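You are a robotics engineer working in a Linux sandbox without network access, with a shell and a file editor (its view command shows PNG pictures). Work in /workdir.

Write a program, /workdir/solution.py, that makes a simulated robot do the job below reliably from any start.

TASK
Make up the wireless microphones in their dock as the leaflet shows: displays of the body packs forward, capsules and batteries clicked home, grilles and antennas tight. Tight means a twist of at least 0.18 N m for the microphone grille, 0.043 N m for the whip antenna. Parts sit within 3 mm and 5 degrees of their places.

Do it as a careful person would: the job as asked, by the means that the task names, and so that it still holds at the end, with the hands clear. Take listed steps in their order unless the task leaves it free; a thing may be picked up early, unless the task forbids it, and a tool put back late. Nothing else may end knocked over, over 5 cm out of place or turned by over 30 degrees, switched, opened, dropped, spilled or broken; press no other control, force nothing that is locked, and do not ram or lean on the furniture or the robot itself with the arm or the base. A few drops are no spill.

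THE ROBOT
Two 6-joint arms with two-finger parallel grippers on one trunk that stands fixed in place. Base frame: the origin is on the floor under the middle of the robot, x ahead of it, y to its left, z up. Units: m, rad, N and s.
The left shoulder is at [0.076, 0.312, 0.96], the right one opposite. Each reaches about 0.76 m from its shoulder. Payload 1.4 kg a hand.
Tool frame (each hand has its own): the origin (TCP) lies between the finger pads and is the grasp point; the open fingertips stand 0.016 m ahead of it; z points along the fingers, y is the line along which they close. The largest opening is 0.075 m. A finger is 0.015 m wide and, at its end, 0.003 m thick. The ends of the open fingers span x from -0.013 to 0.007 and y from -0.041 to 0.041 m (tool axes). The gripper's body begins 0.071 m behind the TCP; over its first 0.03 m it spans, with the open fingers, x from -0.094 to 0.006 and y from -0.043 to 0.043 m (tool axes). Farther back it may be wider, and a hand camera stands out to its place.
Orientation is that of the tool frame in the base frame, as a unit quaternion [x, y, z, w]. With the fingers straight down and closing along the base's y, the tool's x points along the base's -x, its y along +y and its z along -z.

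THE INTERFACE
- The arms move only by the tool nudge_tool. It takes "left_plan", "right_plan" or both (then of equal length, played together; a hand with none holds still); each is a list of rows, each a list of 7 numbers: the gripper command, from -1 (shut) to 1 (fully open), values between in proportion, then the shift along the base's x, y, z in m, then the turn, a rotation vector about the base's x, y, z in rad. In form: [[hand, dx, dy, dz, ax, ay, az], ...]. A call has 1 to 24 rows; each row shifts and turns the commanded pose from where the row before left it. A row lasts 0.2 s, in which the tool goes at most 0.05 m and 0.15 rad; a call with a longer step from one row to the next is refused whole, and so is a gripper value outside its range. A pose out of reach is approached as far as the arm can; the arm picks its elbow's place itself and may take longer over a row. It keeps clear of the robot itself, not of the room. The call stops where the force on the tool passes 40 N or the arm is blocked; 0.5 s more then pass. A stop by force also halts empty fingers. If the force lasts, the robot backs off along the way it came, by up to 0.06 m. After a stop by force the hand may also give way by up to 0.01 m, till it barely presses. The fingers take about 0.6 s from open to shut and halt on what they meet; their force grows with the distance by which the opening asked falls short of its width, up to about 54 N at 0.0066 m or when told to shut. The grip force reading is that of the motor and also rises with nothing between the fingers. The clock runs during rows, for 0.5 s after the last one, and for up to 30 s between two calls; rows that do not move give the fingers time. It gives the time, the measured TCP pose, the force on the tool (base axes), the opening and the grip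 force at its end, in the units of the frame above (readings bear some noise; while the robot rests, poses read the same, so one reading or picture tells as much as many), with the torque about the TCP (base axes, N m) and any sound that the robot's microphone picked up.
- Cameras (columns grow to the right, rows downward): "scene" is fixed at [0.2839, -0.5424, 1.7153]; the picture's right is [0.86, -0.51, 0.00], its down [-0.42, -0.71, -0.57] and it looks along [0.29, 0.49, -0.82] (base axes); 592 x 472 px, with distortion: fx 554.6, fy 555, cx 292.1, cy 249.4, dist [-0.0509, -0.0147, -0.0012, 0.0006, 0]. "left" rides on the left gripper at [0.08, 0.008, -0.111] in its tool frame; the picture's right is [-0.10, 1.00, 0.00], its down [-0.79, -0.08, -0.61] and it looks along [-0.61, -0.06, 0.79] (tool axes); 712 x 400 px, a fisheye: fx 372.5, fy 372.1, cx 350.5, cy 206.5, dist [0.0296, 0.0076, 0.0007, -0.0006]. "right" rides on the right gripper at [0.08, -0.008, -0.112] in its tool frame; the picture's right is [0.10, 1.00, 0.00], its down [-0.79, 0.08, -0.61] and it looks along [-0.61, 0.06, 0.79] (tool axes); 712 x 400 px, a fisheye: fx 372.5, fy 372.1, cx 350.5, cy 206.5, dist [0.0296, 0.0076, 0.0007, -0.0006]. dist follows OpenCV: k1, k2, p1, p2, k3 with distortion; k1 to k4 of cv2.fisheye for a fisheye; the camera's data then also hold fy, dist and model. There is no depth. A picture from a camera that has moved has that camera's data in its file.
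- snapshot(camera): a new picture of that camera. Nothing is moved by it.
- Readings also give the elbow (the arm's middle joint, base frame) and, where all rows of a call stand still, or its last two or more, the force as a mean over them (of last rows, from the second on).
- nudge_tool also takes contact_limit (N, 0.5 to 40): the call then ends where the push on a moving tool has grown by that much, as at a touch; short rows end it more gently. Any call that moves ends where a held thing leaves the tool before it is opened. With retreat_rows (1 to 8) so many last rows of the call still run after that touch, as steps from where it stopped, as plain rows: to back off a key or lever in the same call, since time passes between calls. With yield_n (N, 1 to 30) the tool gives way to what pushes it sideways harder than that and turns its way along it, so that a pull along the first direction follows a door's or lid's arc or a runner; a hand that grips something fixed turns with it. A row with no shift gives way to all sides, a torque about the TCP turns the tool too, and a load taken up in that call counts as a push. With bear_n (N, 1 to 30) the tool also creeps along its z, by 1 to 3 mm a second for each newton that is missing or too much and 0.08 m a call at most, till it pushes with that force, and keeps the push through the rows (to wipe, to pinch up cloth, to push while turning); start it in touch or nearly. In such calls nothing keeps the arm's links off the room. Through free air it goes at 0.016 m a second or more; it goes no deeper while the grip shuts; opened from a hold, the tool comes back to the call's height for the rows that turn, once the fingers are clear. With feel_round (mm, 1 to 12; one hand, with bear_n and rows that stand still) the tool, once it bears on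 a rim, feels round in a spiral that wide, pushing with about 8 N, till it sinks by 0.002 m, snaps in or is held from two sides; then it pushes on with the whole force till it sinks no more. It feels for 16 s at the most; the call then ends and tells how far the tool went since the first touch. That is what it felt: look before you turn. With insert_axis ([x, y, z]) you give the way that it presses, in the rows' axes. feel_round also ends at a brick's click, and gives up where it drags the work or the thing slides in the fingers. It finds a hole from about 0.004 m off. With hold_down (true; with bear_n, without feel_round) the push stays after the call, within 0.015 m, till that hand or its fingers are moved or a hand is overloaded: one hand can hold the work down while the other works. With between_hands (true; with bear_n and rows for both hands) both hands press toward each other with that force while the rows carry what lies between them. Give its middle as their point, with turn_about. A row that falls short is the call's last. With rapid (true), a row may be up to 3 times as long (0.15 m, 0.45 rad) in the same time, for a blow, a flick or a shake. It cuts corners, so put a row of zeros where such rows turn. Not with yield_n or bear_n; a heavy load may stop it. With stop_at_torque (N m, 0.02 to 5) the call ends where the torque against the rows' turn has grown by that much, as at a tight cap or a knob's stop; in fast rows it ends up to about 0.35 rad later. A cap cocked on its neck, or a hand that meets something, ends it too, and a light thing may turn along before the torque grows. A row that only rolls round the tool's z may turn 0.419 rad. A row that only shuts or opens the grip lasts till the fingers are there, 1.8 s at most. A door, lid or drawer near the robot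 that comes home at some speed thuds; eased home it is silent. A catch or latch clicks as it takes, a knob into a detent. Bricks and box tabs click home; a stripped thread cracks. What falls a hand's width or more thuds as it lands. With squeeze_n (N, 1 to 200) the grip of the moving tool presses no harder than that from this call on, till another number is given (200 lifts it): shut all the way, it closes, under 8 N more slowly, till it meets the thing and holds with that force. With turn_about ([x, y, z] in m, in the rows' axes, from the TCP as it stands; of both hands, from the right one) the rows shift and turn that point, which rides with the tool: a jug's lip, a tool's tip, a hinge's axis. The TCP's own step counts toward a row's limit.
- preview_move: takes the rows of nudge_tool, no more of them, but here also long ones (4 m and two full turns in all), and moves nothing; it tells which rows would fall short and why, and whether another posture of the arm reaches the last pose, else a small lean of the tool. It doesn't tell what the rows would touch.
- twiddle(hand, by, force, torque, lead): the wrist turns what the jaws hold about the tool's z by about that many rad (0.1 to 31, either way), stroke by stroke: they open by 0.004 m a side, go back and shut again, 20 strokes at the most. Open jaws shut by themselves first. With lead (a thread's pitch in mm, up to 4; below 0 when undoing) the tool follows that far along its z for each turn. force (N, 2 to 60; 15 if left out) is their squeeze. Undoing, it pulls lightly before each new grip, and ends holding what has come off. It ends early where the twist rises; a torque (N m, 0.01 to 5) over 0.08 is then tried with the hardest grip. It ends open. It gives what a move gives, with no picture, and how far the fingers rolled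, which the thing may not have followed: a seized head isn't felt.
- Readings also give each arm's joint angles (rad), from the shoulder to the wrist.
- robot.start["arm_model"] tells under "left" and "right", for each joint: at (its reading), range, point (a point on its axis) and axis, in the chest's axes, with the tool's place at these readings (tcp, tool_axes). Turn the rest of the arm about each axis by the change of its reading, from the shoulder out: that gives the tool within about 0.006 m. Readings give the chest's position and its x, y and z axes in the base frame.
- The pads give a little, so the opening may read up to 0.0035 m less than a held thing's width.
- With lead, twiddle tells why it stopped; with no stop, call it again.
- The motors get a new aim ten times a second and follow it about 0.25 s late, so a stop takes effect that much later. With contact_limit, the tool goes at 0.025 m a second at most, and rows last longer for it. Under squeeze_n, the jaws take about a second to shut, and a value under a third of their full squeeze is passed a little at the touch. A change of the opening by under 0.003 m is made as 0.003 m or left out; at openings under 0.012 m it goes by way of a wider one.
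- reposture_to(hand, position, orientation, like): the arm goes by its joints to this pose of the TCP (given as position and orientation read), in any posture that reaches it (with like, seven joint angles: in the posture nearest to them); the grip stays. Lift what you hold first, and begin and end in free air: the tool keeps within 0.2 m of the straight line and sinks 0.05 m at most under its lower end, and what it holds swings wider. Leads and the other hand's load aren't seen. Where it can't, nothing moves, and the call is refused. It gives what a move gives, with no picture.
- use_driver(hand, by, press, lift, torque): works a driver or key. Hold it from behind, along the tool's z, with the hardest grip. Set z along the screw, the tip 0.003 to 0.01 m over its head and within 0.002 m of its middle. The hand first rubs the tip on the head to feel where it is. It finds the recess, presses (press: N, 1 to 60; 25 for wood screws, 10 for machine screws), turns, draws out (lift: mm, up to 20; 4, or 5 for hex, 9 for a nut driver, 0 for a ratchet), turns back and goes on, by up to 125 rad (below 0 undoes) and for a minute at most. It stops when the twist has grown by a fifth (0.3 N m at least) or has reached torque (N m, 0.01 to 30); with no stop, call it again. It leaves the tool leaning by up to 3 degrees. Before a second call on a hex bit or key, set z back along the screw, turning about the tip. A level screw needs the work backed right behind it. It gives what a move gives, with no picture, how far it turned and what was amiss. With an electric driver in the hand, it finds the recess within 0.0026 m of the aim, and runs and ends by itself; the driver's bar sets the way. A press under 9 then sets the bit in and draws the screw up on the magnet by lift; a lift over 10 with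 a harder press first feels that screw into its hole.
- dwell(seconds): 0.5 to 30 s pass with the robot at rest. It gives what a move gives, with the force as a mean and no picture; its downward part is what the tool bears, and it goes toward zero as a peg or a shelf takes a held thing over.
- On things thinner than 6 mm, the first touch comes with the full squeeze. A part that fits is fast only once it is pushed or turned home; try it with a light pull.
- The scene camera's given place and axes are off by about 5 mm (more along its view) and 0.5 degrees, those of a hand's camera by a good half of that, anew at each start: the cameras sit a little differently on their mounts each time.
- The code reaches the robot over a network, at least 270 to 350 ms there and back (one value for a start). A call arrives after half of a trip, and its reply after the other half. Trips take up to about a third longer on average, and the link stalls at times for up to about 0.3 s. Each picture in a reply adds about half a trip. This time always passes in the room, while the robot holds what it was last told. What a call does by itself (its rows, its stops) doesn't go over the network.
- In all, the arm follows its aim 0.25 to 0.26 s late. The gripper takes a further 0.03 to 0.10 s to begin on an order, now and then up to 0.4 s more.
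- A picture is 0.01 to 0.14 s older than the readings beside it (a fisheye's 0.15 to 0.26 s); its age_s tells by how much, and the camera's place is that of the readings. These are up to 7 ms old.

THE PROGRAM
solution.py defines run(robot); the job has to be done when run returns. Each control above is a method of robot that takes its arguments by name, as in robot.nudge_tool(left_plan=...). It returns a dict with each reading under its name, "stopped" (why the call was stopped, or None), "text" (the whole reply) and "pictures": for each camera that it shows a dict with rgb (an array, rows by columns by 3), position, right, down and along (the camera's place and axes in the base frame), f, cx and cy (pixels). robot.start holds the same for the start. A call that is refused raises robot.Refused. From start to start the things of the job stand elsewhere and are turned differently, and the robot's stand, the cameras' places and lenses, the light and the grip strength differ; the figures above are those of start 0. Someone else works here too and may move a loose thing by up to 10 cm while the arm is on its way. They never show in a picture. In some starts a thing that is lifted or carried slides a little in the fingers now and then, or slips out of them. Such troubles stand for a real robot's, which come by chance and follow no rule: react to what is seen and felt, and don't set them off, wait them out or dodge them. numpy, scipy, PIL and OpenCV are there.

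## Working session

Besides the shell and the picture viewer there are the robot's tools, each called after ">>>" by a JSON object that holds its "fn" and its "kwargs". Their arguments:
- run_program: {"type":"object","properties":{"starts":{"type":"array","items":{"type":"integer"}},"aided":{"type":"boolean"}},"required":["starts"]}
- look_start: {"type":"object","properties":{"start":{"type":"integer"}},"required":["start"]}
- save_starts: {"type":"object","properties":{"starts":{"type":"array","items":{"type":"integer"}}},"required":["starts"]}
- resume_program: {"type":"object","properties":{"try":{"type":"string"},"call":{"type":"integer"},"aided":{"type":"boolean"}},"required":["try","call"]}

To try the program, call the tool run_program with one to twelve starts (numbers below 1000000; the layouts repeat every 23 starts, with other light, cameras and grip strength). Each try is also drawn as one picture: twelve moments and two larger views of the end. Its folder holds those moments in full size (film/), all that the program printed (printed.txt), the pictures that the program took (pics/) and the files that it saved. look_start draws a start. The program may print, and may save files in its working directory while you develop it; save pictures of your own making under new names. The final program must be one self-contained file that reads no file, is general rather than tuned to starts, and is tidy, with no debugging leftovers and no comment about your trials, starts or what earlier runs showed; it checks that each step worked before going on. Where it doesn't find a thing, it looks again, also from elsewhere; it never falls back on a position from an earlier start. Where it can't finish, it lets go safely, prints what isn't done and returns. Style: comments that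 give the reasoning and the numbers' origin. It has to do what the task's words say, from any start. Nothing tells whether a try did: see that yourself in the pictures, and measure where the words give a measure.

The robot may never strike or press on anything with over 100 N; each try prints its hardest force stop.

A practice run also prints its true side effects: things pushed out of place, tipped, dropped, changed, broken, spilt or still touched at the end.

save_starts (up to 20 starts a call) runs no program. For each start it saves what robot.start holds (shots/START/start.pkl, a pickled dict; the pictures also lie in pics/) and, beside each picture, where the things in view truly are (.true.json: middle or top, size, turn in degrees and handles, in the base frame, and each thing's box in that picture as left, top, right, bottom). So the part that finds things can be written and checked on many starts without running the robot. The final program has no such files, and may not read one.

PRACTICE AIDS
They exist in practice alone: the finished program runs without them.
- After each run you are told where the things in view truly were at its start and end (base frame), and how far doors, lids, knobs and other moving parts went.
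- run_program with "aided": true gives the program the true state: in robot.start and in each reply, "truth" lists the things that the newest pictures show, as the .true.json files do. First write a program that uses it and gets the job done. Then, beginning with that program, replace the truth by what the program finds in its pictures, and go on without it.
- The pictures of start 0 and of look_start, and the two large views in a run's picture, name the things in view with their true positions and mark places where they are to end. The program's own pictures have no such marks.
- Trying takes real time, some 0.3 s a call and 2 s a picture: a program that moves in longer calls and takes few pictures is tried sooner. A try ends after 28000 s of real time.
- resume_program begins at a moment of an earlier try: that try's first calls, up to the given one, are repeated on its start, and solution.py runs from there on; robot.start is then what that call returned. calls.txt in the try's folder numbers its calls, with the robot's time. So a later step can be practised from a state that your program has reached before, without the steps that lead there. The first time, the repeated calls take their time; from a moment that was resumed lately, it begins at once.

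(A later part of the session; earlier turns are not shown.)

```bash
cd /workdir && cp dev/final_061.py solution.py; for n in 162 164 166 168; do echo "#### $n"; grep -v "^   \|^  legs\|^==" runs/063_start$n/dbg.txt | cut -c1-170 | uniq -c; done
```

```text
#### 162
      1 INJECTED drop of beige pack on holder beige (320 -285 794 y11 t19)
      1 CH4 beige pack: (injected)
      1 the beige pack slipped out of the right hand
      1 INJECTED drop of beige pack on battery beige (644 -272 770 y-153 t77)
      1 CH4 beige pack: (injected)
      1 the beige pack slipped out of the right hand
      1 INJECTED drop of battery on holder batter(412 -245 757 y45 t90)
      1 CH4 battery: (injected)
      1 the battery slipped out of the right hand
      1 CH4 battery: the battery is not where it was thought to be
      1 INJECTED drop of battery on holder batter(334 -366 749 y0 t90)
      1 CH4 battery: (injected)
      1 the battery slipped out of the right hand
      1 INJECTED drop of antenna on dock antenn(678 -40 749 y-93 t90)
      1 CH4 antenna: (injected)
      1 the antenna slipped out of the left hand
      2 CH4 antenna: the antenna is gone from its place
      1 CH4 antenna: the antenna is not where it was thought to be
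      1   drag antenna 6 0.08 []
      1   drag antenna 6 0.14 []
      1   drag antenna 6 0.2 []
      1   drag antenna 6 0.26 []
      1   drag antenna 11 0.08 [2.4 2.4 2.3 2.3 2.3 2.3 1.9 1.8 2.  2.2 2.3]
      1   drag antenna 4 0.08 []
      1   drag antenna 4 0.14 []
      1   drag antenna 5 0.08 []
      1   drag antenna 5 0.14 []
      1   drag antenna 5 0.08 []
      1   drag antenna 5 0.14 []
      1   drag antenna 6 0.08 []
      1   drag antenna 6 0.14 []
      1   drag antenna 7 0.08 []
      1   drag antenna 7 0.14 []
      1   drag antenna 8 0.08 [inf inf]
      1   drag antenna 8 0.14 [4.4]
      1   drag antenna 8 0.08 [inf inf]
      1   drag antenna 8 0.14 [4.4]
      1   drag antenna 8 0.08 [inf inf]
      1   drag antenna 8 0.14 [4.4 4.3]
      1   drag antenna 9 0.08 [inf inf]
      1   drag antenna 9 0.14 [2.3 4.2]
      1   drag antenna 9 0.08 [inf inf]
      1   drag antenna 9 0.14 [2.3 4.2]
      1   drag antenna 8 0.08 [inf inf]
      1   drag antenna 8 0.14 [2.3 4.2]
      1   drag antenna 8 0.08 [inf inf]
      1   drag antenna 8 0.14 [2.3 4.2]
      1   drag antenna 8 0.08 [inf inf]
      1   drag antenna 8 0.14 [2.3 2. ]
      1   drag antenna 7 0.08 []
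      1   drag antenna 7 0.14 []
      1   drag antenna 6 0.08 []
      1   drag antenna 6 0.14 []
      1   drag antenna 4 0.08 []
      1   drag antenna 4 0.14 []
      1   drag dock 2 0.04 [inf inf inf inf inf 9.4 9.4 9.3 7.3 7.3 7.3 7.3 7.  inf inf inf]
      1   drag left tilt 30 roll 37 [26. 37. 24.] [-10.4 -38.6   0. ] dock(558 -13 765 y110 t0)
      1   drag antenna 9 0.08 [inf inf]
      1   drag antenna 9 0.14 [2.4 2.1]
      1   drag left tilt 59 roll 89 [-7.8  2.4 41.2] [-70.  121.2   0. ] antenn(678 -40 749 y-93 t90)
      2 CH4 antenna: the antenna is gone from its place
      1   drag antenna 12 0.08 [1.2 1.1]
      1   drag right tilt 30 roll -15 [-2.3 -0.6 42.2] [-20.7 -77.3   0. ] antenn(379 -315 788 y-90 t0)
      1 CH4 antenna: the antenna is not where it was thought to be
      1 CH4 antenna: the antenna is gone from its place
      1 CH2 handle: the left arm was stopped: it fell short
      1 the left arm was stopped: it fell short
      1 CH2 handle: the handle is gone from its place
#### 164
      1 INJECTED drop of black pack on holder black (546 -203 756 y-100 t90)
      1 CH3 black pack: (injected)
      1 the black pack slipped out of the right hand
      1 INJECTED drop of black pack on battery black (383 -63 762 y-62 t105)
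      1 CH3 black pack: (injected)
      1 the black pack slipped out of the right hand
      1 INJECTED drop of battery on holder batter(397 -229 763 y-64 t112)
      1 CH3 battery: (injected)
      1 the battery slipped out of the left hand
      1 INJECTED drop of battery on holder batter(386 -217 757 y-7 t90)
      1 CH3 battery: (injected)
      1 the battery slipped out of the right hand
      1 INJECTED drop of antenna on dock antenn(714 -69 749 y125 t90)
      1 CH3 antenna: (injected)
      1 the antenna slipped out of the left hand
      1   drag antenna 5 0.08 [2.8 inf]
      1   drag right tilt 50 roll -94 [ 2.  -1.8 47.7] [-40.  -69.3   0. ] antenn(714 -69 749 y125 t90)
      1   drag antenna 6 0.08 [inf]
      1   drag antenna 6 0.14 [inf]
      1   drag antenna 6 0.2 []
      1   drag antenna 6 0.26 []
      1   drag antenna 9 0.08 [inf inf]
      1   drag antenna 9 0.14 [inf]
      1 CH3 antenna: no grasp brings it to its place
      1   drag antenna 6 0.08 [inf]
      1   drag antenna 6 0.14 [inf]
      1   drag antenna 6 0.2 []
      1   drag antenna 6 0.26 []
      1   drag antenna 9 0.08 [inf inf]
      1   drag antenna 9 0.14 [inf]
      1 CH3 antenna: no grasp brings it to its place
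      1   drag antenna 6 0.08 [inf]
      1   drag antenna 6 0.14 [inf]
      1   drag antenna 6 0.2 []
      1   drag antenna 6 0.26 []
      1   drag antenna 9 0.08 [inf inf]
      1   drag antenna 9 0.14 [inf]
      1 CH3 antenna: no grasp brings it to its place
      1 INJECTED drop of handle on holder handle(361 -203 768 y-91 t81)
      1 CH1 handle: (injected)
      1 the handle slipped out of the left hand
      1 INJECTED drop of handle on holder handle(443 -218 774 y-102 t89)
      1 CH1 handle: (injected)
      1 the handle slipped out of the right hand
#### 166
      1 INJECTED drop of handle on dock handle(497 -325 759 y-134 t89)
      1 CH1 handle: (injected)
      1 the handle slipped out of the left hand
      1 INJECTED drop of handle on dock handle(507 -78 759 y4 t89)
      1 CH1 handle: (injected)
      1 the handle slipped out of the right hand
      1   drag handle 14 0.08 []
      1   drag handle 14 0.14 []
      1   drag handle 14 0.2 []
      1   drag handle 14 0.26 []
      1   drag handle 14 0.08 []
      1   drag handle 14 0.14 []
      1   drag handle 14 0.08 []
      1   drag handle 14 0.14 []
      1   drag handle 14 0.08 []
      1   drag handle 14 0.14 []
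      1   drag handle 14 0.08 []
      1   drag handle 14 0.14 []
      1   drag handle 14 0.08 []
      1   drag handle 14 0.14 []
      1   drag dock 2 0.04 [inf inf inf inf inf]
      1   drag handle 14 0.08 []
      1   drag handle 14 0.14 []
      1   drag handle 14 0.08 []
      1   drag handle 14 0.14 []
      1   drag dock 2 0.07 [inf inf]
      1   drag handle 14 0.08 []
      1   drag handle 14 0.14 []
      1   drag dock 2 0.1 [inf]
      1   drag dock 2 0.14 [1.9]
      1   drag right tilt 20 roll 8 [71. 10. 24.] [  -0. -140.    0.] dock(577 -155 765 y-88 t0)
      1 CH1 handle: the handle lies otherwise than planned for
      1 INJECTED drop of red ring on dock red ri(506 -361 758 y-69 t136)
      1 CH1 red ring: (injected)
      1 the red ring slipped out of the right hand
      1   drag red ring 14 0.08 [0.4 0.4]
      1   drag right tilt 15 roll 41 [  7.4 -13.3  12.4] [-40.   69.3   0. ] red ri(506 -361 758 y-69 t136)
      1 CH1 red ring: the red ring is gone from its place
      2 CH1 red ring: the fingers did not get round the red ring
      4 CH1 red ring: the red ring lies otherwise than planned for
      1 INJECTED drop of capsule on holder capsul(514 -496 753 y177 t90)
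      1 CH1 capsule: (injected)
      1 the capsule slipped out of the right hand
      1 INJECTED drop of capsule on holder capsul(513 -401 768 y-116 t149)
      1 CH1 capsule: (injected)
      1 the capsule slipped out of the right hand
      1   drag capsule 7 0.08 []
      1   drag capsule 7 0.14 []
      1   drag capsule 7 0.2 []
      1   drag capsule 7 0.26 []
      1   drag dock 2 0.04 [1.1 1.1 1.1 1.1 1.1 1.1 1.1 3.1 3.1 1.1]
      1   drag right tilt 30 roll -15 [153.7  14.   24. ] [40.  0.  0.] dock(578 -313 765 y-90 t0)
      1 INJECTED drop of black pack on holder black (541 -451 781 y88 t49)
      1 CH3 black pack: (injected)
      1 the black pack slipped out of the right hand
      1 CH3 black pack: it is nowhere to be seen
      1   drag dock 2 0.04 [inf inf inf inf inf inf inf]
      1   drag dock 2 0.07 [inf inf inf inf]
      1   drag dock 2 0.1 [inf inf inf]
      1   drag dock 2 0.14 [inf 3.5]
      1   drag right tilt 20 roll -15 [71. 10. 24.] [-36.2 135.2   0. ] dock(602 -313 765 y-80 t0)
      1   relocate battery [] 3.0 right 55.0 4 1
      1   drag black pack 7 0.08 []
      1   drag black pack 7 0.14 []
      1   drag black pack 7 0.2 []
      1   drag black pack 7 0.26 []
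      1   drag black pack 7 0.08 []
      1   drag black pack 7 0.14 []
      1 CH3 black pack: no grasp brings it to its place
      1   drag black pack 7 0.08 []
      1   drag black pack 7 0.14 []
      1   drag black pack 7 0.2 []
      1   drag black pack 7 0.26 []
      1   drag black pack 7 0.08 []
      1   drag black pack 7 0.14 []
      1 CH3 black pack: no grasp brings it to its place
#### 168
      1 CH1 handle: the handle is not where it was thought to be
      1 INJECTED drop of handle on dock handle(728 -20 759 y165 t89)
      1 CH1 handle: (injected)
      1 the handle slipped out of the left hand
      1   drag handle 1 0.08 []
      1   drag handle 1 0.14 []
      1   drag handle 1 0.2 []
      1   drag handle 1 0.26 []
      1   drag handle 10 0.08 [inf inf inf inf inf inf inf inf inf inf inf]
      1   drag handle 10 0.14 [inf inf inf 2.6 0.9 0.8 1.4 2.6 inf inf]
      1   drag handle 1 0.08 []
      1   drag handle 1 0.14 []
      1   drag handle 1 0.08 []
      1   drag handle 1 0.14 []
      1   drag handle 1 0.08 []
      1   drag handle 1 0.14 []
      1   drag handle 1 0.08 []
      1   drag handle 1 0.14 []
      1   drag handle 1 0.08 []
      1   drag handle 1 0.14 []
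      1   drag handle 1 0.08 []
      1   drag handle 1 0.14 []
      1   drag handle 1 0.08 []
      1   drag handle 1 0.14 []
      1   drag handle 1 0.08 []
      1   drag handle 1 0.14 []
      1   drag handle 1 0.08 []
      1   drag handle 1 0.14 []
      1   drag handle 1 0.08 []
      1   drag handle 1 0.14 []
      1   drag handle 1 0.08 []
      1   drag handle 1 0.14 []
      1   drag handle 1 0.08 []
      1   drag handle 1 0.14 []
      1   drag handle 1 0.08 []
      1   drag handle 1 0.14 []
      1   drag handle 1 0.08 []
      1   drag handle 1 0.14 []
      1   drag handle 1 0.08 []
      1   drag handle 1 0.14 []
      1   drag handle 1 0.08 []
      1   drag handle 1 0.14 []
      1   drag handle 1 0.08 []
      1   drag handle 1 0.14 []
      1   drag handle 2 0.08 []
      1   drag handle 2 0.14 []
      1   drag handle 1 0.08 []
      1   drag handle 1 0.14 []
      1   drag handle 2 0.08 []
      1   drag handle 2 0.14 []
      1   drag handle 1 0.08 []
      1   drag handle 1 0.14 []
      1   drag handle 2 0.08 []
      1   drag handle 2 0.14 []
      1   drag handle 1 0.08 []
      1   drag handle 1 0.14 []
      1   drag handle 2 0.08 []
      1   drag handle 2 0.14 []
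      1   drag handle 1 0.08 []
      1   drag handle 1 0.14 []
      1   drag handle 1 0.08 []
      1   drag handle 1 0.14 []
      1   drag handle 1 0.08 []
      1   drag handle 1 0.14 []
      1   drag handle 1 0.08 []
      1   drag handle 1 0.14 []
      1   drag handle 1 0.08 []
      1   drag handle 1 0.14 []
      1   drag handle 1 0.08 []
      1   drag handle 1 0.14 []
      1   drag handle 1 0.08 []
      1   drag handle 1 0.14 []
      1   drag handle 1 0.08 []
      1   drag handle 1 0.14 []
      1   drag handle 1 0.08 []
      1   drag handle 1 0.14 []
      1   drag dock 2 0.04 [inf inf inf inf inf inf inf inf inf inf inf inf inf inf inf inf inf inf inf inf inf inf inf inf inf inf inf inf inf inf inf inf inf]
      1   drag handle 1 0.08 []
      1   drag handle 1 0.14 []
      1   drag handle 1 0.08 []
      1   drag handle 1 0.14 []
      1   drag handle 1 0.08 []
      1   drag handle 1 0.14 []
      1   drag handle 1 0.08 []
      1   drag handle 1 0.14 []
      1   drag handle 1 0.08 []
      1   drag handle 1 0.14 []
      1   drag handle 1 0.08 []
      1   drag handle 1 0.14 []
      1   drag handle 1 0.08 []
      1   drag handle 1 0.14 []
      1   drag handle 1 0.08 []
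      1   drag handle 1 0.14 []
      1   drag handle 1 0.08 []
      1   drag handle 1 0.14 []
      1   drag handle 1 0.08 []
      1   drag handle 1 0.14 []
      1   drag handle 1 0.08 []
      1   drag handle 1 0.14 []
      1   drag handle 2 0.08 []
      1   drag handle 2 0.14 []
      1   drag handle 2 0.08 []
      1   drag handle 2 0.14 []
      1   drag handle 3 0.08 []
      1   drag handle 3 0.14 []
      1   drag handle 3 0.08 []
      1   drag handle 3 0.14 []
      1   drag handle 4 0.08 []
      1   drag handle 4 0.14 []
      1   drag handle 3 0.08 []
      1   drag handle 3 0.14 []
      1   drag handle 5 0.08 []
      1   drag handle 5 0.14 []
      1   drag handle 3 0.08 []
      1   drag handle 3 0.14 []
      1   drag handle 6 0.08 []
      1   drag handle 6 0.14 []
      1   drag handle 3 0.08 []
      1   drag handle 3 0.14 []
      1   drag handle 6 0.08 []
      1   drag handle 6 0.14 []
      1   drag dock 2 0.07 [inf inf inf inf inf inf inf inf inf inf inf inf inf inf inf inf inf inf inf inf inf inf]
      1   drag handle 1 0.08 []
      1   drag handle 1 0.14 []
      1   drag handle 1 0.08 []
      1   drag handle 1 0.14 []
      1   drag handle 1 0.08 []
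      1   drag handle 1 0.14 []
      1   drag handle 1 0.08 []
      1   drag handle 1 0.14 []
      1   drag handle 1 0.08 []
      1   drag handle 1 0.14 []
      1   drag handle 1 0.08 []
      1   drag handle 1 0.14 []
      1   drag handle 1 0.08 []
      1   drag handle 1 0.14 []
      1   drag handle 2 0.08 []
      1   drag handle 2 0.14 []
      1   drag handle 2 0.08 []
      1   drag handle 2 0.14 []
      1   drag handle 3 0.08 []
      1   drag handle 3 0.14 []
      1   drag handle 3 0.08 []
      1   drag handle 3 0.14 []
      1   drag handle 4 0.08 []
      1   drag handle 4 0.14 []
      1   drag handle 4 0.08 []
      1   drag handle 4 0.14 []
      1   drag handle 6 0.08 [inf]
      1   drag handle 6 0.14 []
      1   drag handle 6 0.08 []
      1   drag handle 6 0.14 []
      1   drag handle 7 0.08 [inf inf]
      1   drag handle 7 0.14 [inf]
      1   drag handle 6 0.08 []
      1   drag handle 6 0.14 []
      1   drag handle 7 0.08 [inf inf]
      1   drag handle 7 0.14 [inf]
      1   drag handle 6 0.08 []
      1   drag handle 6 0.14 []
      1   drag handle 7 0.08 [inf inf]
      1   drag handle 7 0.14 [inf]
      1   drag dock 2 0.1 [inf inf inf inf inf inf inf inf inf inf inf inf inf inf inf inf inf inf inf inf]
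      1   drag handle 4 0.08 [inf inf]
      1   drag handle 4 0.14 [inf]
      1   drag handle 4 0.08 [inf inf]
      1   drag handle 4 0.14 [inf]
      1   drag handle 4 0.08 [inf inf]
      1   drag handle 4 0.14 [inf inf]
      1   drag handle 4 0.08 [inf inf]
      1   drag handle 4 0.14 [inf inf]
      1   drag handle 4 0.08 [inf inf]
      1   drag handle 4 0.14 [inf inf]
      1   drag handle 4 0.08 [inf inf]
      1   drag handle 4 0.14 [inf inf]
      1   drag handle 5 0.08 [inf inf]
      1   drag handle 5 0.14 [inf inf]
      1   drag handle 5 0.08 [inf inf inf]
      1   drag handle 5 0.14 [inf inf]
      1   drag handle 4 0.08 []
      1   drag handle 4 0.14 []
      1   drag handle 7 0.08 [inf inf inf]
      1   drag handle 7 0.14 [inf inf]
      1   drag handle 4 0.08 []
      1   drag handle 4 0.14 []
      1   drag handle 6 0.08 [inf inf]
      1   drag handle 6 0.14 [inf]
      1   drag handle 6 0.08 []
      1   drag handle 6 0.14 []
      1   drag handle 7 0.08 [inf inf]
      1   drag handle 7 0.14 [inf]
      1   drag handle 8 0.08 [inf inf inf inf]
      1   drag handle 8 0.14 [inf inf]
      1   drag handle 7 0.08 [inf inf inf]
      1   drag handle 7 0.14 [inf]
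      1   drag handle 8 0.08 [inf inf inf inf]
      1   drag handle 8 0.14 [inf inf]
      1   drag dock 2 0.14 [inf inf inf inf inf inf inf inf inf inf inf inf inf inf inf inf inf]
      1 CH1 handle: no grasp brings it to its place
      1   drag handle 10 0.08 [inf inf inf inf inf inf inf inf inf inf]
      1   drag handle 10 0.14 [inf inf inf 2.6 1.  0.9 1.9 2.7 inf]
      1   drag handle 1 0.08 []
      1   drag handle 1 0.14 []
      1   drag handle 1 0.08 []
      1   drag handle 1 0.14 []
      1   drag handle 2 0.08 []
      1   drag handle 2 0.14 []
      1   drag handle 2 0.08 []
      1   drag handle 2 0.14 []
      1   drag handle 1 0.08 []
      1   drag handle 1 0.14 []
      1   drag dock 2 0.04 [inf inf inf inf inf inf inf inf inf inf inf inf inf inf inf inf inf inf inf inf inf inf inf inf inf inf]
      1   drag handle 1 0.08 []
      1   drag handle 1 0.14 []
      1   drag handle 1 0.08 []
      1   drag handle 1 0.14 []
      1   drag handle 3 0.08 []
      1   drag handle 3 0.14 []
      1   drag handle 2 0.08 []
      1   drag handle 2 0.14 []
      1   drag handle 5 0.08 [inf]
      1   drag handle 5 0.14 [inf]
      1   drag handle 3 0.08 []
      1   drag handle 3 0.14 []
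      1   drag handle 6 0.08 [inf inf]
      1   drag handle 6 0.14 [inf]
      1   drag handle 5 0.08 [inf]
      1   drag handle 5 0.14 [inf]
      1   drag handle 7 0.08 [inf inf]
      1   drag handle 7 0.14 [inf inf]
      1   drag handle 5 0.08 [inf]
      1   drag handle 5 0.14 [inf]
      1   drag handle 7 0.08 [inf inf]
      1   drag handle 7 0.14 [inf inf]
      1   drag handle 5 0.08 [inf]
      1   drag handle 5 0.14 [inf]
      1   drag handle 7 0.08 [inf inf]
      1   drag handle 7 0.14 [inf inf]
      1   drag dock 2 0.07 [inf inf inf inf inf inf inf inf inf inf inf inf inf inf inf inf inf inf inf inf inf inf]
      1   drag handle 1 0.08 []
      1   drag handle 1 0.14 []
      1   drag handle 2 0.08 []
      1   drag handle 2 0.14 []
      1   drag handle 3 0.08 []
      1   drag handle 3 0.14 []
      1   drag handle 5 0.08 [inf]
      1   drag handle 5 0.14 [inf]
      1   drag handle 5 0.08 [inf]
      1   drag handle 5 0.14 [inf]
      1   drag handle 6 0.08 [inf inf]
      1   drag handle 6 0.14 [inf]
      1   drag handle 6 0.08 [inf inf]
      1   drag handle 6 0.14 [inf]
      1   drag handle 7 0.08 [inf inf inf]
      1   drag handle 7 0.14 [inf inf]
      1   drag handle 7 0.08 [inf inf]
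      1   drag handle 7 0.14 [inf inf]
      1   drag handle 7 0.08 [inf inf inf]
      1   drag handle 7 0.14 [inf]
      1   drag handle 7 0.08 [inf inf]
      1   drag handle 7 0.14 [inf inf]
      1   drag handle 7 0.08 [inf inf inf inf]
      1   drag handle 7 0.14 [inf inf]
      1   drag handle 7 0.08 [inf inf inf inf]
      1   drag handle 7 0.14 [inf]
      1   drag dock 2 0.1 [inf inf inf inf inf inf inf inf inf inf inf inf inf inf inf inf inf inf inf]
      1   drag handle 1 0.08 []
      1   drag handle 1 0.14 []
      1   drag handle 1 0.08 []
      1   drag handle 1 0.14 []
      1   drag handle 2 0.08 [inf]
      1   drag handle 2 0.14 []
      1   drag handle 2 0.08 [inf]
      1   drag handle 2 0.14 [inf]
      1   drag handle 2 0.08 [inf]
      1   drag handle 2 0.14 [inf]
      1   drag handle 2 0.08 [inf]
      1   drag handle 2 0.14 [inf]
      1   drag handle 1 0.08 []
      1   drag handle 1 0.14 []
      1   drag handle 4 0.08 [inf inf inf]
      1   drag handle 4 0.14 [inf inf]
      1   drag handle 4 0.08 [inf]
      1   drag handle 4 0.14 [inf]
      1   drag handle 7 0.08 [inf inf inf]
      1   drag handle 7 0.14 [inf inf]
      1   drag handle 6 0.08 [inf inf]
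      1   drag handle 6 0.14 [inf]
      1   drag handle 7 0.08 [inf inf inf]
      1   drag handle 7 0.14 [inf]
      1   drag handle 7 0.08 [inf inf inf]
      1   drag handle 7 0.14 [inf inf]
      1   drag handle 7 0.08 [inf inf inf inf]
      1   drag handle 7 0.14 [inf inf]
      1   drag handle 7 0.08 [inf inf inf]
      1   drag handle 7 0.14 [inf]
      1   drag handle 8 0.08 [inf inf inf inf]
      1   drag handle 8 0.14 [inf inf]
      1   drag handle 7 0.08 [inf inf inf inf]
      1   drag handle 7 0.14 [inf inf]
      1   drag handle 9 0.08 [inf inf inf inf inf]
      1   drag handle 9 0.14 [inf inf]
      1   drag dock 2 0.14 [inf inf inf inf inf inf inf inf inf inf inf inf inf inf inf inf inf inf]
      1 CH1 handle: no grasp brings it to its place
      1 INJECTED drop of black pack on holder black (426 -384 772 y82 t90)
      1 CH3 black pack: (injected)
      1 the black pack slipped out of the right hand
      1 INJECTED drop of black pack on holder black (442 -370 772 y86 t90)
      1 CH3 black pack: (injected)
      1 the black pack slipped out of the right hand
      1 CH3 black pack: the right arm was stopped: stopped in row 5 (right hand): the held thing left the tool; the commanded pose is now the measured one
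      1 the black pack slipped out of the right hand
```

```bash
cd /workdir && grep -v "^  drag [a-z ]* [0-9]* 0\.[0-9]* \[" runs/063_start162/dbg.txt | grep -B12 -A8 -m1 "fell short" | cut -c1-220; echo ...; grep -v "^  drag [a-z ]* [0-9]* 0\.[0-9]* \[" runs/063_start166/dbg.txt | sed -n '/INJECTED drop of red ring/,/== CH1 capsule/p' | cut -c1-170 | head -70
```

```text
   look 90 [484] scene 1.1s  +antenna
== CH4 antenna  t=987
   look 91 [487] right 1.5s poor:beige pack 8/0.43 -antenna
CH4 antenna: the antenna is gone from its place
   look 92 [490] scene 1.4s poor:handle 23/0.50 
== CH2 handle  t=1002
   look 93 [491] scene 1.5s poor:handle 23/0.44, antenna 42/0.52 +antenna
  legs [('left', 90, 5, 0.6, 1.7)]
   look 94 [494] left 0.6s  
   look 95 [497] left 0.1s  
   look 96 [501] left 0.1s  
   [504] left hand out of reach, approached as far as the arm can: row 1 (row 1: the arm is stretched; short by 0.0 m and 0.07 rad)
CH2 handle: the left arm was stopped: it fell short
   register 200 of 263, 1 of 1, doubt 12
   align [42.4 35.4 49.3] [ 5.8 -8.8  4.5  5.2 20.7 39.2]
   look 97 [505] left 0.7s poor:leaflet 55/0.53, handle 155/0.35 
   [506] preview: left hand would fall short: row 1 (row 1: the arm is stretched; short by 0.004 m and 0.0 rad; another posture of the arm reaches the last pose)
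   [507] left hand out of reach, approached as far as the arm can: row 1 (row 1: the arm is stretched; short by 0.01 m and 0.0 rad)
the left arm was stopped: it fell short
   register 185 of 220, 1 of 1, doubt 12
   align [37.7 28.1 23. ] [ 3.1 -4.6  2.4  2.8 11.  20.7]
...
INJECTED drop of red ring on dock red ri(506 -361 758 y-69 t136)
CH1 red ring: (injected)
   weight red ring [0.2]
the red ring slipped out of the right hand
   look 50 [271] scene 1.3s poor:red ring 12/0.56 +red ring
== CH1 red ring  t=480
   look 51 [274] right 1.9s  ~red ring
  drag right tilt 15 roll 41 [  7.4 -13.3  12.4] [-40.   69.3   0. ] red ri(506 -361 758 y-69 t136)
   look 52 [280] right 0.7s  
   look 53 [282] right 3.7s  
   draw 0 [-0.  -0.  -1.2] [-0.8  3.7  0. ] [ 4.5 -1.3 -0.9] [-2.9 -4.4  0.9]
   draw 4 [-0.1  0.3 -1.2] [2.4 0.3 0. ] [ 4.  -0.8 -1. ] [-0.2 10.5  1. ]
   draw 13 [ 0.1  0.3 -1.2] [ 2.7 -0.5  0. ] [ 6.6 -1.1 -2.7] [4.9 7.7 1.8]
   draw 23 [ 0.3  0.3 -1.2] [ 1.2 -0.8  0. ] [ 5.3  0.3 -2.9] [3.9 5.5 4.6]
   draw 32 [ 0.4  0.2 -1.2] [ 0.4 -0.6  0. ] [ 5.4 -1.2 -0.9] [3.8 5.2 4.7]
   draw 41 [ 0.4  0.1 -1.2] [-0.4  0.9  0. ] [ 4.  -0.5 -1.8] [3.7 4.8 4.7]
   draw 48 [ 0.4  0.2 -1.2] [ 0.  -0.1  0. ] [ 5.   0.1 -1. ] [3.8 4.1 4.9]
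   draw 56 [ 0.4  0.2 -1.2] [-0.3  1.3  0. ] [ 3.8 -0.6 -1.9] [3.6 3.6 4.8]
   draw 63 [ 0.4  0.3 -1.2] [ 0.5 -1.   0. ] [ 6.5 -0.8 -1.1] [3.6 2.9 4.9]
   draw 72 [ 0.4  0.2 -1.2] [ 0.1 -0.6  0. ] [ 4.5 -0.2 -1.3] [1.8 3.1 3.9]
   draw 81 [ 0.4  0.2 -1.2] [-0.7 -1.3  0. ] [ 4.7 -0.4 -1.2] [ 2.7 -0.1  4.4]
   draw 89 [ 0.4  0.1 -1.2] [-0.8 -0.1  0. ] [ 6.5 -0.1 -1. ] [ 2.6 -0.6  4.4]
   thought [ 475.7 -277.5  776.2]
   look 54 [307] right 4.0s poor:grille 82/0.53 -red ring
CH1 red ring: the red ring is gone from its place
   look 55 [310] scene 1.4s  +red ring
== CH1 red ring  t=550
   look 56 [313] right 1.9s  ~red ring
  legs [('right', 80, 0, 3.1, 1.2)]
   look 57 [319] right 0.7s  
   look 58 [323] right 1.4s  
   miss [ -0.4  -5.8   9.4   5.1   2.7 -16.2] [-4.2 -3.7 10.1] red ri(501 -354 758 y-65 t139)
CH1 red ring: the fingers did not get round the red ring
   look 59 [333] scene 0.1s  
== CH1 red ring  t=592
  legs [('right', 90, 1, 2.9, 2.0)]
   look 60 [338] right 0.2s  
   look 61 [343] right 0.2s  
   miss [ -0.   -7.3   3.4   0.8  -4.3 -13.1] [ 0.1 -5.8  5.8] red ri(502 -354 758 y-65 t139)
CH1 red ring: the fingers did not get round the red ring
   look 62 [353] scene 0.2s  
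== CH1 red ring  t=622
  legs [('right', 90, 2, 3.1, 1.9)]
   look 63 [358] right 0.2s  
   look 64 [361] right 0.3s  
CH1 red ring: the red ring lies otherwise than planned for
   look 65 [366] scene 0.1s  
== CH1 red ring  t=644
  legs [('right', 90, 1, 3.1, 1.9)]
   look 66 [371] right 0.2s  
   look 67 [374] right 0.3s  
CH1 red ring: the red ring lies otherwise than planned for
   look 68 [379] scene 0.1s  
== CH1 red ring  t=666
  legs [('right', 90, 0, 3.5, 1.9)]
   look 69 [384] right 0.2s  
   look 70 [387] right 0.3s  
CH1 red ring: the red ring lies otherwise than planned for
   look 71 [392] scene 0.1s  
== CH1 red ring  t=689
  legs [('right', 90, 0, 3.3, 1.9)]
   look 72 [397] right 0.3s  
   look 73 [402] right 0.3s  
CH1 red ring: the red ring lies otherwise than planned for
   look 74 [407] scene 0.1s  
== CH1 capsule  t=713
```

```bash
cd /workdir && export OPENBLAS_NUM_THREADS=1 PYTHONPATH=$PYTHONPATH:dev; head -12 dev/t93.py | cut -c1-220; python3 dev/t93.py 063_start166:503,-356,758,50:51,53,56,58,61,64,67
```

```text
# t93.py run:start:x,y,z,halfsize:looks..  -> crops of overlays round a point
from offline import *
G=load(); globals().update(G); ims=[]; S=int(os.environ.get('S',250))
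for a in sys.argv[1:]:
    run,p,looks=a.split(':'); *c,h=np.array(p.split(','),float)*MM; c=np.array(c); d=sorted(glob.glob('runs/%s*'%run))[-1]
    for k in map(int,looks.split(',')):
        o=pickle.load(open(f'{d}/ov/{k:03d}.pkl','rb')); v=View(o['picture'],o['T']); im=cv2.imread(f'{d}/ov/{k:03d}.jpg'); im=im[::-1,::-1].copy() if v.fisheye else im
        r=int(2*h/v.grain(c)); im=cv2.resize(cv2.getRectSubPix(im,(2*r,2*r),tuple(map(float,2*v.project(c)))),(S,S),interpolation=cv2.INTER_AREA)
        im=im[::-1,::-1].copy() if v.fisheye else im; cv2.putText(im,'%s:%d'%(run[-3:],k),(2,14),0,.5,(0,0,255),1); ims.append(im)
n=min(len(ims),1500//S); ims+=[0*ims[0]]*(-len(ims)%n); cv2.imwrite('view/a.png',np.vstack([np.hstack(ims[i:i+n]) for i in range(0,len(ims),n)]))
```

View /workdir/view/a.png

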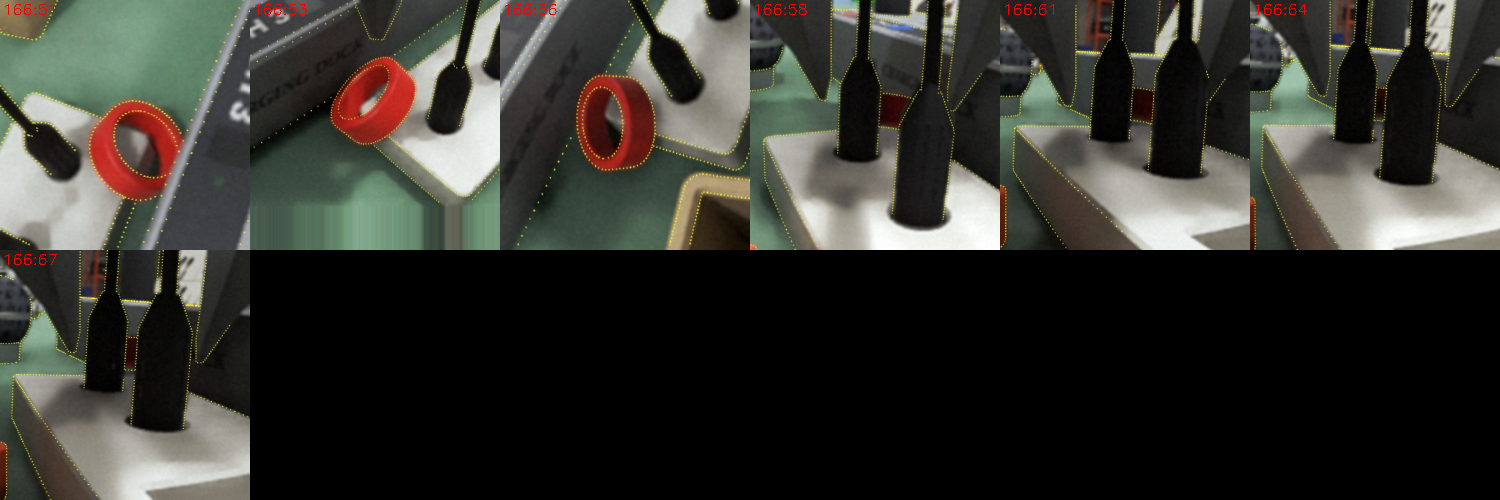

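```bash
cd /workdir && cat src/f_plan.py
```

```text
# ----------------------------------------------------------------------------
# Choosing grasps. A part goes to its seat in one grasp if some grasp fits both
# where it lies and where it belongs; else it is put down on the way, turned or
# nearer the other arm, and taken anew.
# ----------------------------------------------------------------------------
# Right by the robot's shelf the hand has to lean backward, and 37 degrees is as far as the table lets it.
TILTS = np.r_[-165:0:15, 0:30:10, 30:80:5, 80:130:10, 135:181:15, -127, -53, -37, 127] * DEG
APPROACH_GAP, RELEASE_GAP = 16 * MM, 8 * MM  # opening beyond the part's width
BACK_OFF = 60 * MM
NO = np.inf


class Grasps:
    """Tool poses in a part's frame, each with the width of the part there and a cost."""

    def __init__(self, rows):
        self.T, self.width, self.cost = (np.array(column) for column in zip(*rows))


def family(azimuths, width, heights, contacts, turn=UPRIGHT):
    """Grasps, in degrees and mm, whose jaws close square to the part's length while the tool tilts from it by any of TILTS.

    A height is (how far up the part, cost); a contact is (x, z, cost), the spot on the pads that takes it.
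    A `turn` of the whole family makes the jaws close on the part's ends instead.
    """
    return [(shift(0, 0, height * MM) @ turn @ leaning(azimuth * DEG, tilt) @ shift(-x * MM, 0, -z * MM), width * MM, dear + shallow)
            for azimuth in azimuths for height, dear in heights for x, z, shallow in contacts for tilt in TILTS]


def grasps_of(*families):
    return Grasps([row for arguments in families for row in family(*arguments)])


DEEP, SHALLOW, TIP, VERY_TIP = (0, 2, 0.0), (1.5, 8, 0.3), (2, 11.5, 0.7), (2.5, 13.3, 1.2)
PACK_GRASPS = grasps_of(((90, 270), 64, ((62, 0.3), (72, 0.5)), (DEEP, SHALLOW)),
                        ((0, 180), 32, ((58, 0.0), (70, 0.1)), (DEEP,)))
RING_GRASPS = grasps_of(((0,), 35, ((6.5, 0), (8, 0.3), (9.5, 0.8)), (TIP,)))
GRASPS = {
    HANDLE: grasps_of(((0,), 33, ((75, 0.1), (95, 0.0), (115, 0.3)), (DEEP, SHALLOW))),
    RED_RING: RING_GRASPS, BLUE_RING: RING_GRASPS,
    CAPSULE: grasps_of(((0,), 20, ((15, 0), (18, 0.3), (21, 1.0)), (DEEP, SHALLOW, TIP)),
                       ((0, 180), 26, ((13, 0.5),), (TIP,), rot_z(np.pi / 2) @ rot_x(np.pi / 2))),
    GRILLE: grasps_of(((0,), 47, ((31, 0),), (DEEP, SHALLOW))),
    BLACK_PACK: PACK_GRASPS, BEIGE_PACK: PACK_GRASPS,
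    ANTENNA: grasps_of(((0,), 12.8, ((22, 0), (28, 0.2)), (DEEP, SHALLOW, TIP, VERY_TIP))),
    BATTERY: grasps_of(((90, 270), 36, ((31, 0), (52, 0)), (SHALLOW, TIP, VERY_TIP)),
                       ((0, 180), 14, ((52, 0),), (SHALLOW,)),
                       ((0, 180), 61.6, ((30.8, 0.5),), (TIP, VERY_TIP, (4, 15, 2.0)), rot_x(np.pi / 2))),
}

# Shut fingers press with the front edge of their tips; these poses hover 4 mm over a part's top.
FINGER_EDGE, PRESS_HOVER = np.array([6.5, 0, 16.5]) * MM, 4 * MM
PRESSES = {shape: grasps_of((azimuths, 0, (((shape.size[2] + PRESS_HOVER) / MM, 0),), ((*FINGER_EDGE[::2] / MM, 0),)))
           for shape, azimuths in ((CAPSULE, (0,)), (BATTERY, range(0, 180, 15)))}


def alike(shape, T):
    """The poses that can't be told from T, as far as jaws that close level can use them."""
    if shape is BATTERY:
        return T @ rot_z(np.array([0, np.pi]))
    if shape not in ROUND:
        return T[None]
    if abs(T[2, 2]) > 0.9:
        return T @ rot_z(np.arange(0, 360, 10) * DEG)
    poses = T @ rot_z(np.arctan2(T[2, 1], T[2, 0]) + np.array([0, np.pi]))
    return np.concatenate([poses, poses @ upside_down(shape)]) if shape in RINGS else poses


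def strain(q):
    """The cost of a posture: joints near their ends, an elbow nearly straight, a wrist bent far sideways."""
    room = joint_room(q)
    cost = 2.5 * np.exp(-np.maximum(room, 0) / 0.12) + 0.8 * np.exp(-np.maximum(q[..., 2] - ELBOW_BEND, 0) / 0.3)
    return np.where((room > 0.05) & (q[..., 2] > ELBOW_BEND + 0.12), cost + 0.35 * q[..., 4] ** 2, NO)


def toll_for(thing, T):
    """The cost of putting a thing down in a pose. A battery that stands on its end tips easily."""
    return 1.2 + 2.5 * (thing.shape is BATTERY and T[2, 2] > 0.9)


def hardest_push(side, q, point):
    """The robot calls its arm blocked when a wrist joint gives way by 0.45 rad, which takes 4.5 N m."""
    return 4.2 / np.maximum(np.abs(levers(side, q, point)[..., 3:]).max(-1), 0.01)


class Station:
    """A pose of a part with the cost of each arm, equivalent pose and grasp there.

    Reach is cheap to reckon and done at once; room is looked at only when a plan wants the station.
    The hand has to be able to back off, to `lift` the part and to open by `gap`; with `swing`, to turn
    it clockwise by so many steps of 10 degrees; with `pushing`, it should be able to bear down hard.
    `skews` are the angles, seen from above, by which the jaws may be out of square with the part.
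    """

    def __init__(self, world, thing, T, lift=0.03, gap=APPROACH_GAP, grasps=None, toll=0.0, swing=0, pushing=False, skews=(0,)):
        self.world, self.thing, self.T, self.lift, self.gap, self.swing = world, thing, T, lift, gap, swing
        self.grasps, self.toll, self.checked, self.skewed = grasps or GRASPS[thing.shape], toll, False, any(skews)
        middle, poses = shift(place(T, thing.shape.centre)), alike(thing.shape, T)
        self.poses = np.concatenate([middle @ rot_z(skew) @ inverse(middle) @ poses for skew in skews[:len(skews) if len(poses) < 5 else 1]])
        self.opening = np.minimum(self.grasps.width + gap, WIDEST)
        tools = self.poses[:, None] @ self.grasps.T
        # The jaws have to close level and come from above or from the side.
        usable = (np.abs(tools[..., 2, 1]) < 0.3) & (tools[..., 2, 2] < 0.2)
        self.cost = np.full((2,) + usable.shape, NO)

        def reach_cost(arm, tools):
            q = arm.joints(self.stops(tools))
            weak = np.maximum(28 - hardest_push(arm.side, q[0], FINGER_EDGE), 0) if pushing else 0
            return strain(q).max(0) + toll + 0.3 * weak

        for arm, cost in zip(world.arms, self.cost):
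            cost[usable] = in_batches(partial(reach_cost, arm), 1000, tools[usable])

    def stops(self, tools):
        """These tool poses as they are, backed off, lifted, and half backed off."""
        return np.array([tools, tools @ shift(0, 0, -BACK_OFF), shift(0, 0, self.lift) @ tools, tools @ shift(0, 0, -BACK_OFF / 2)])

    def room(self, arm, stop, v, g):
        return self.world.room(arm, arm.joints(self.stops(self.poses[v] @ self.grasps.T[g])[stop]), self.opening[g], low=True,
                               instead={self.thing: None if stop == 2 else self.T}, partner=(arm.partner.home, WIDEST))

    def check(self):
        if self.checked:
            return self
        for arm, cost in zip(self.world.arms, self.cost):
            for stop, weight in enumerate((3, 2, 1, 0)):
                room = in_batches(partial(self.room, arm, stop), 200, *np.nonzero(cost < NO))
                cost[cost < NO] += np.where(room > 0.5 * MM, weight * np.exp(-np.abs(room) / (3.5 * MM)), NO)
        self.cost = np.max([np.roll(self.cost, steps, 1) for steps in range(self.swing + 1)], 0)
        self.checked = True
        return self

    def best(self):
        return self.cost.min(1)

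    def pose_for(self, a, g):
        return self.poses[self.cost[a, :, g].argmin()]


def plan_legs(start, goal, stops, tolls):
    """The cheapest chain of (arm index, grasp index, from, to) between two stations, or None. `tolls` add to each arm's grasps."""
    start.check()
    goal.check()
    grasp_cost = start.grasps.cost + tolls
    while True:
        via = np.array([stop.best() for stop in stops]).reshape((len(stops),) + start.best().shape)
        # holding[n][arm, grasp]: the cost of having the part in that grasp after putting it down n times
        holding, came = [start.best() + grasp_cost], []
        for _ in range(3 if stops else 0):
            arriving = (holding[-1] + via).reshape(len(stops), -1)
            leaving = arriving.min(1)[:, None, None] + via + grasp_cost
            came.append((leaving.argmin(0), arriving.argmin(1)))
            holding.append(leaving.min(0))
        totals = np.array(holding) + goal.best()
        if not np.isfinite(totals.min()):
            return None
        n, a, g = np.unravel_index(totals.argmin(), totals.shape)
        legs, to = [], goal
        for stop_for, grasp_for in reversed(came[:n]):
            s = stop_for[a, g]
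            legs.insert(0, (a, g, stops[s], to))
            to, (a, g) = stops[s], np.unravel_index(grasp_for[s], via.shape[1:])
        legs.insert(0, (a, g, start, to))
        unchecked = [leg[3] for leg in legs if not leg[3].checked]
        if not unchecked:
            return legs
        for stop in unchecked:
            stop.check()


# Screwing. Straight down, the hands reach hardly any seat, so a hand takes the part from the side and
# swings round it, stroke by stroke.
SWING_STEP = 5 * DEG
SWING_GAP = 12 * MM
TURNING = {GRILLE: GRASPS[GRILLE], ANTENNA: grasps_of(((0,), 12.8, ((22, 0),), (DEEP, SHALLOW)))}


def widest_swing(world, arm, thing, leant, margin):
    """The best (cost, grasp, lowest heading, highest heading, heading to come and go by). Wide swings need few strokes.

    The hand has to be able to go along when the part gives way by `leant`, with that `margin` left in each joint.
    """
    grasps = TURNING[thing.shape]
    tools = thing.T @ rot_z(np.arange(0, 2 * np.pi - 1e-6, SWING_STEP))[:, None] @ grasps.T
    q = arm.joints(np.array([tools, tools @ shift(0, 0, -BACK_OFF)]))
    cost = np.where((tools[..., 2, 2] < 0.2) & (tools[..., 2, 0] < 0.1), strain(q) + grasps.cost, NO)
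    cost[0, joint_room(arm.joints(leant @ tools)) < margin] = NO
    room = in_batches(lambda q: world.room(arm, q, grasps.width[0] + SWING_GAP, partner=(arm.partner.home, WIDEST)), 200, q[cost < NO])
    cost[cost < NO] += np.where(room > 2.5 * MM, 2 * np.exp(-np.abs(room) / (5 * MM)), NO)
    at, away = cost
    best, worst, entry = (NO,), at, away
    for steps in range(1, 21):
        worst, entry = np.maximum(worst, np.roll(at, -steps, 0)), np.minimum(entry, np.roll(away, -steps, 0))
        total = worst + 0.3 * entry + 30 / steps
        k, g = np.unravel_index(total.argmin(), total.shape)
        if steps >= 5 and total[k, g] < best[0]:
            door = np.roll(away[:, g], -k)[:steps + 1].argmin()
            best = (total[k, g], g, *((k + np.array([0, steps, door])) * SWING_STEP))
    return best
```

```bash
cd /workdir && grep -v "^  drag [a-z ]* [0-9]* 0\.[0-9]* \[" runs/063_start162/dbg.txt | sed -n '/look 97 /,$p' | grep -v "creep\|register" | cut -c1-200 | head -48; sed -n '500,512p' runs/063_start162/calls.txt | cut -c1-200
```

```text
   look 97 [505] left 0.7s poor:leaflet 55/0.53, handle 155/0.35 
   [506] preview: left hand would fall short: row 1 (row 1: the arm is stretched; short by 0.004 m and 0.0 rad; another posture of the arm reaches the last pose)
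   [507] left hand out of reach, approached as far as the arm can: row 1 (row 1: the arm is stretched; short by 0.01 m and 0.0 rad)
the left arm was stopped: it fell short
   align [37.7 28.1 23. ] [ 3.1 -4.6  2.4  2.8 11.  20.7]
   look 98 [508] left 0.7s poor:leaflet 102/0.31, handle 158/0.24 
   look 99 [513] scene 0.6s poor:handle 23/0.42, handle 18/0.25 
== CH2 handle  t=1041
   look 100 [518] left 0.2s poor:handle 100/0.14 
   look 101 [521] right 0.5s poor:handle 101/0.23 
   look 102 [522] left 0.2s poor:handle 100/0.15 
   look 103 [526] right 0.5s poor:handle 95/0.17 
   look 104 [527] left 0.2s poor:handle 103/0.24 
   hop [0. 0.] lined up [ 1.3 -2.6  7.5 -8.8 -5.6 -2.9] handle(710 -127 759 y-5 t89)
   set in [-0.5 -0.3 -4.5  5.6  5.3 -2.8] handle(710 -127 759 y-5 t89)
   look 105 [537] right 0.5s poor:handle 91/0.22 
   look 106 [538] left 0.2s poor:handle 108/0.23 
   seen [ 0.9 -2.4  0.6 -7.9  0.9  1.9] handle(710 -127 759 y-5 t89) dock(539 -50 765 y126 t0)
   weight handle [1.6]
   look 107 [542] left 0.2s poor:handle 121/0.20 
   look 108 [549] right 1.6s poor:handle 99/0.18 ~antenna
   look 109 [556] left 0.4s poor:handle 119/0.07 
   look 110 [563] right 0.4s poor:handle 104/0.03 
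CH2 handle: the handle is gone from its place
   look 111 [566] scene 1.2s poor:handle 23/0.46 
== CH2 handle  t=1129
   look 112 [571] right 1.8s  +handle
   look 113 [576] scene 0.5s poor:handle 23/0.53 
  legs [('left', 80, 3, 0.8, 1.3)]
   look 114 [580] left 0.2s poor:handle 52/0.51 
   look 115 [583] left 0.3s  
   look 116 [587] left 0.3s  
   look 117 [590] left 0.1s  
   look 118 [593] right 1.7s poor:red ring 27/0.59 ~handle
   look 119 [594] left 0.1s  
   look 120 [597] right 0.6s poor:red ring 27/0.25 
   look 121 [598] left 0.1s  
   hop [0. 0.] lined up [ 1.3 -0.7  4.6  2.   1.1 -0.3] handle(562 -93 875 y-105 t1)
   set in [ 0.5 -0.  -4.1 10.1  7.5  0.7] handle(562 -93 866 y-105 t2)
   look 122 [607] right 0.4s  
   look 123 [608] left 0.3s poor:handle 10/0.57 
   seen [  2.1  -1.2   2.5   0.2 -11.1  13.8] handle(561 -93 835 y-104 t0) dock(539 -50 765 y126 t0)
   weight handle [2.]
   look 124 [612] left 0.3s poor:handle 29/0.29 
   result [0.4 0.  0.2] true handle c=[0.561, -0.093, 0.834] z=[0.752, 0.915] yaw -104.0 tilt 0; est-true [ 2.5 -2.6 -0.6]
500 1019.2 s nudge_tool
501 1019.5 s snapshot
502 1020.2 s preview_move
503 1025.9 s nudge_tool
504 1027.6 s nudge_tool
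505 1027.9 s snapshot
506 1030.1 s preview_move
507 1031.1 s nudge_tool
508 1031.4 s snapshot
509 1033.1 s preview_move
510 1038.8 s nudge_tool
511 1039.0 s preview_move
512 1041.0 s nudge_tool
```

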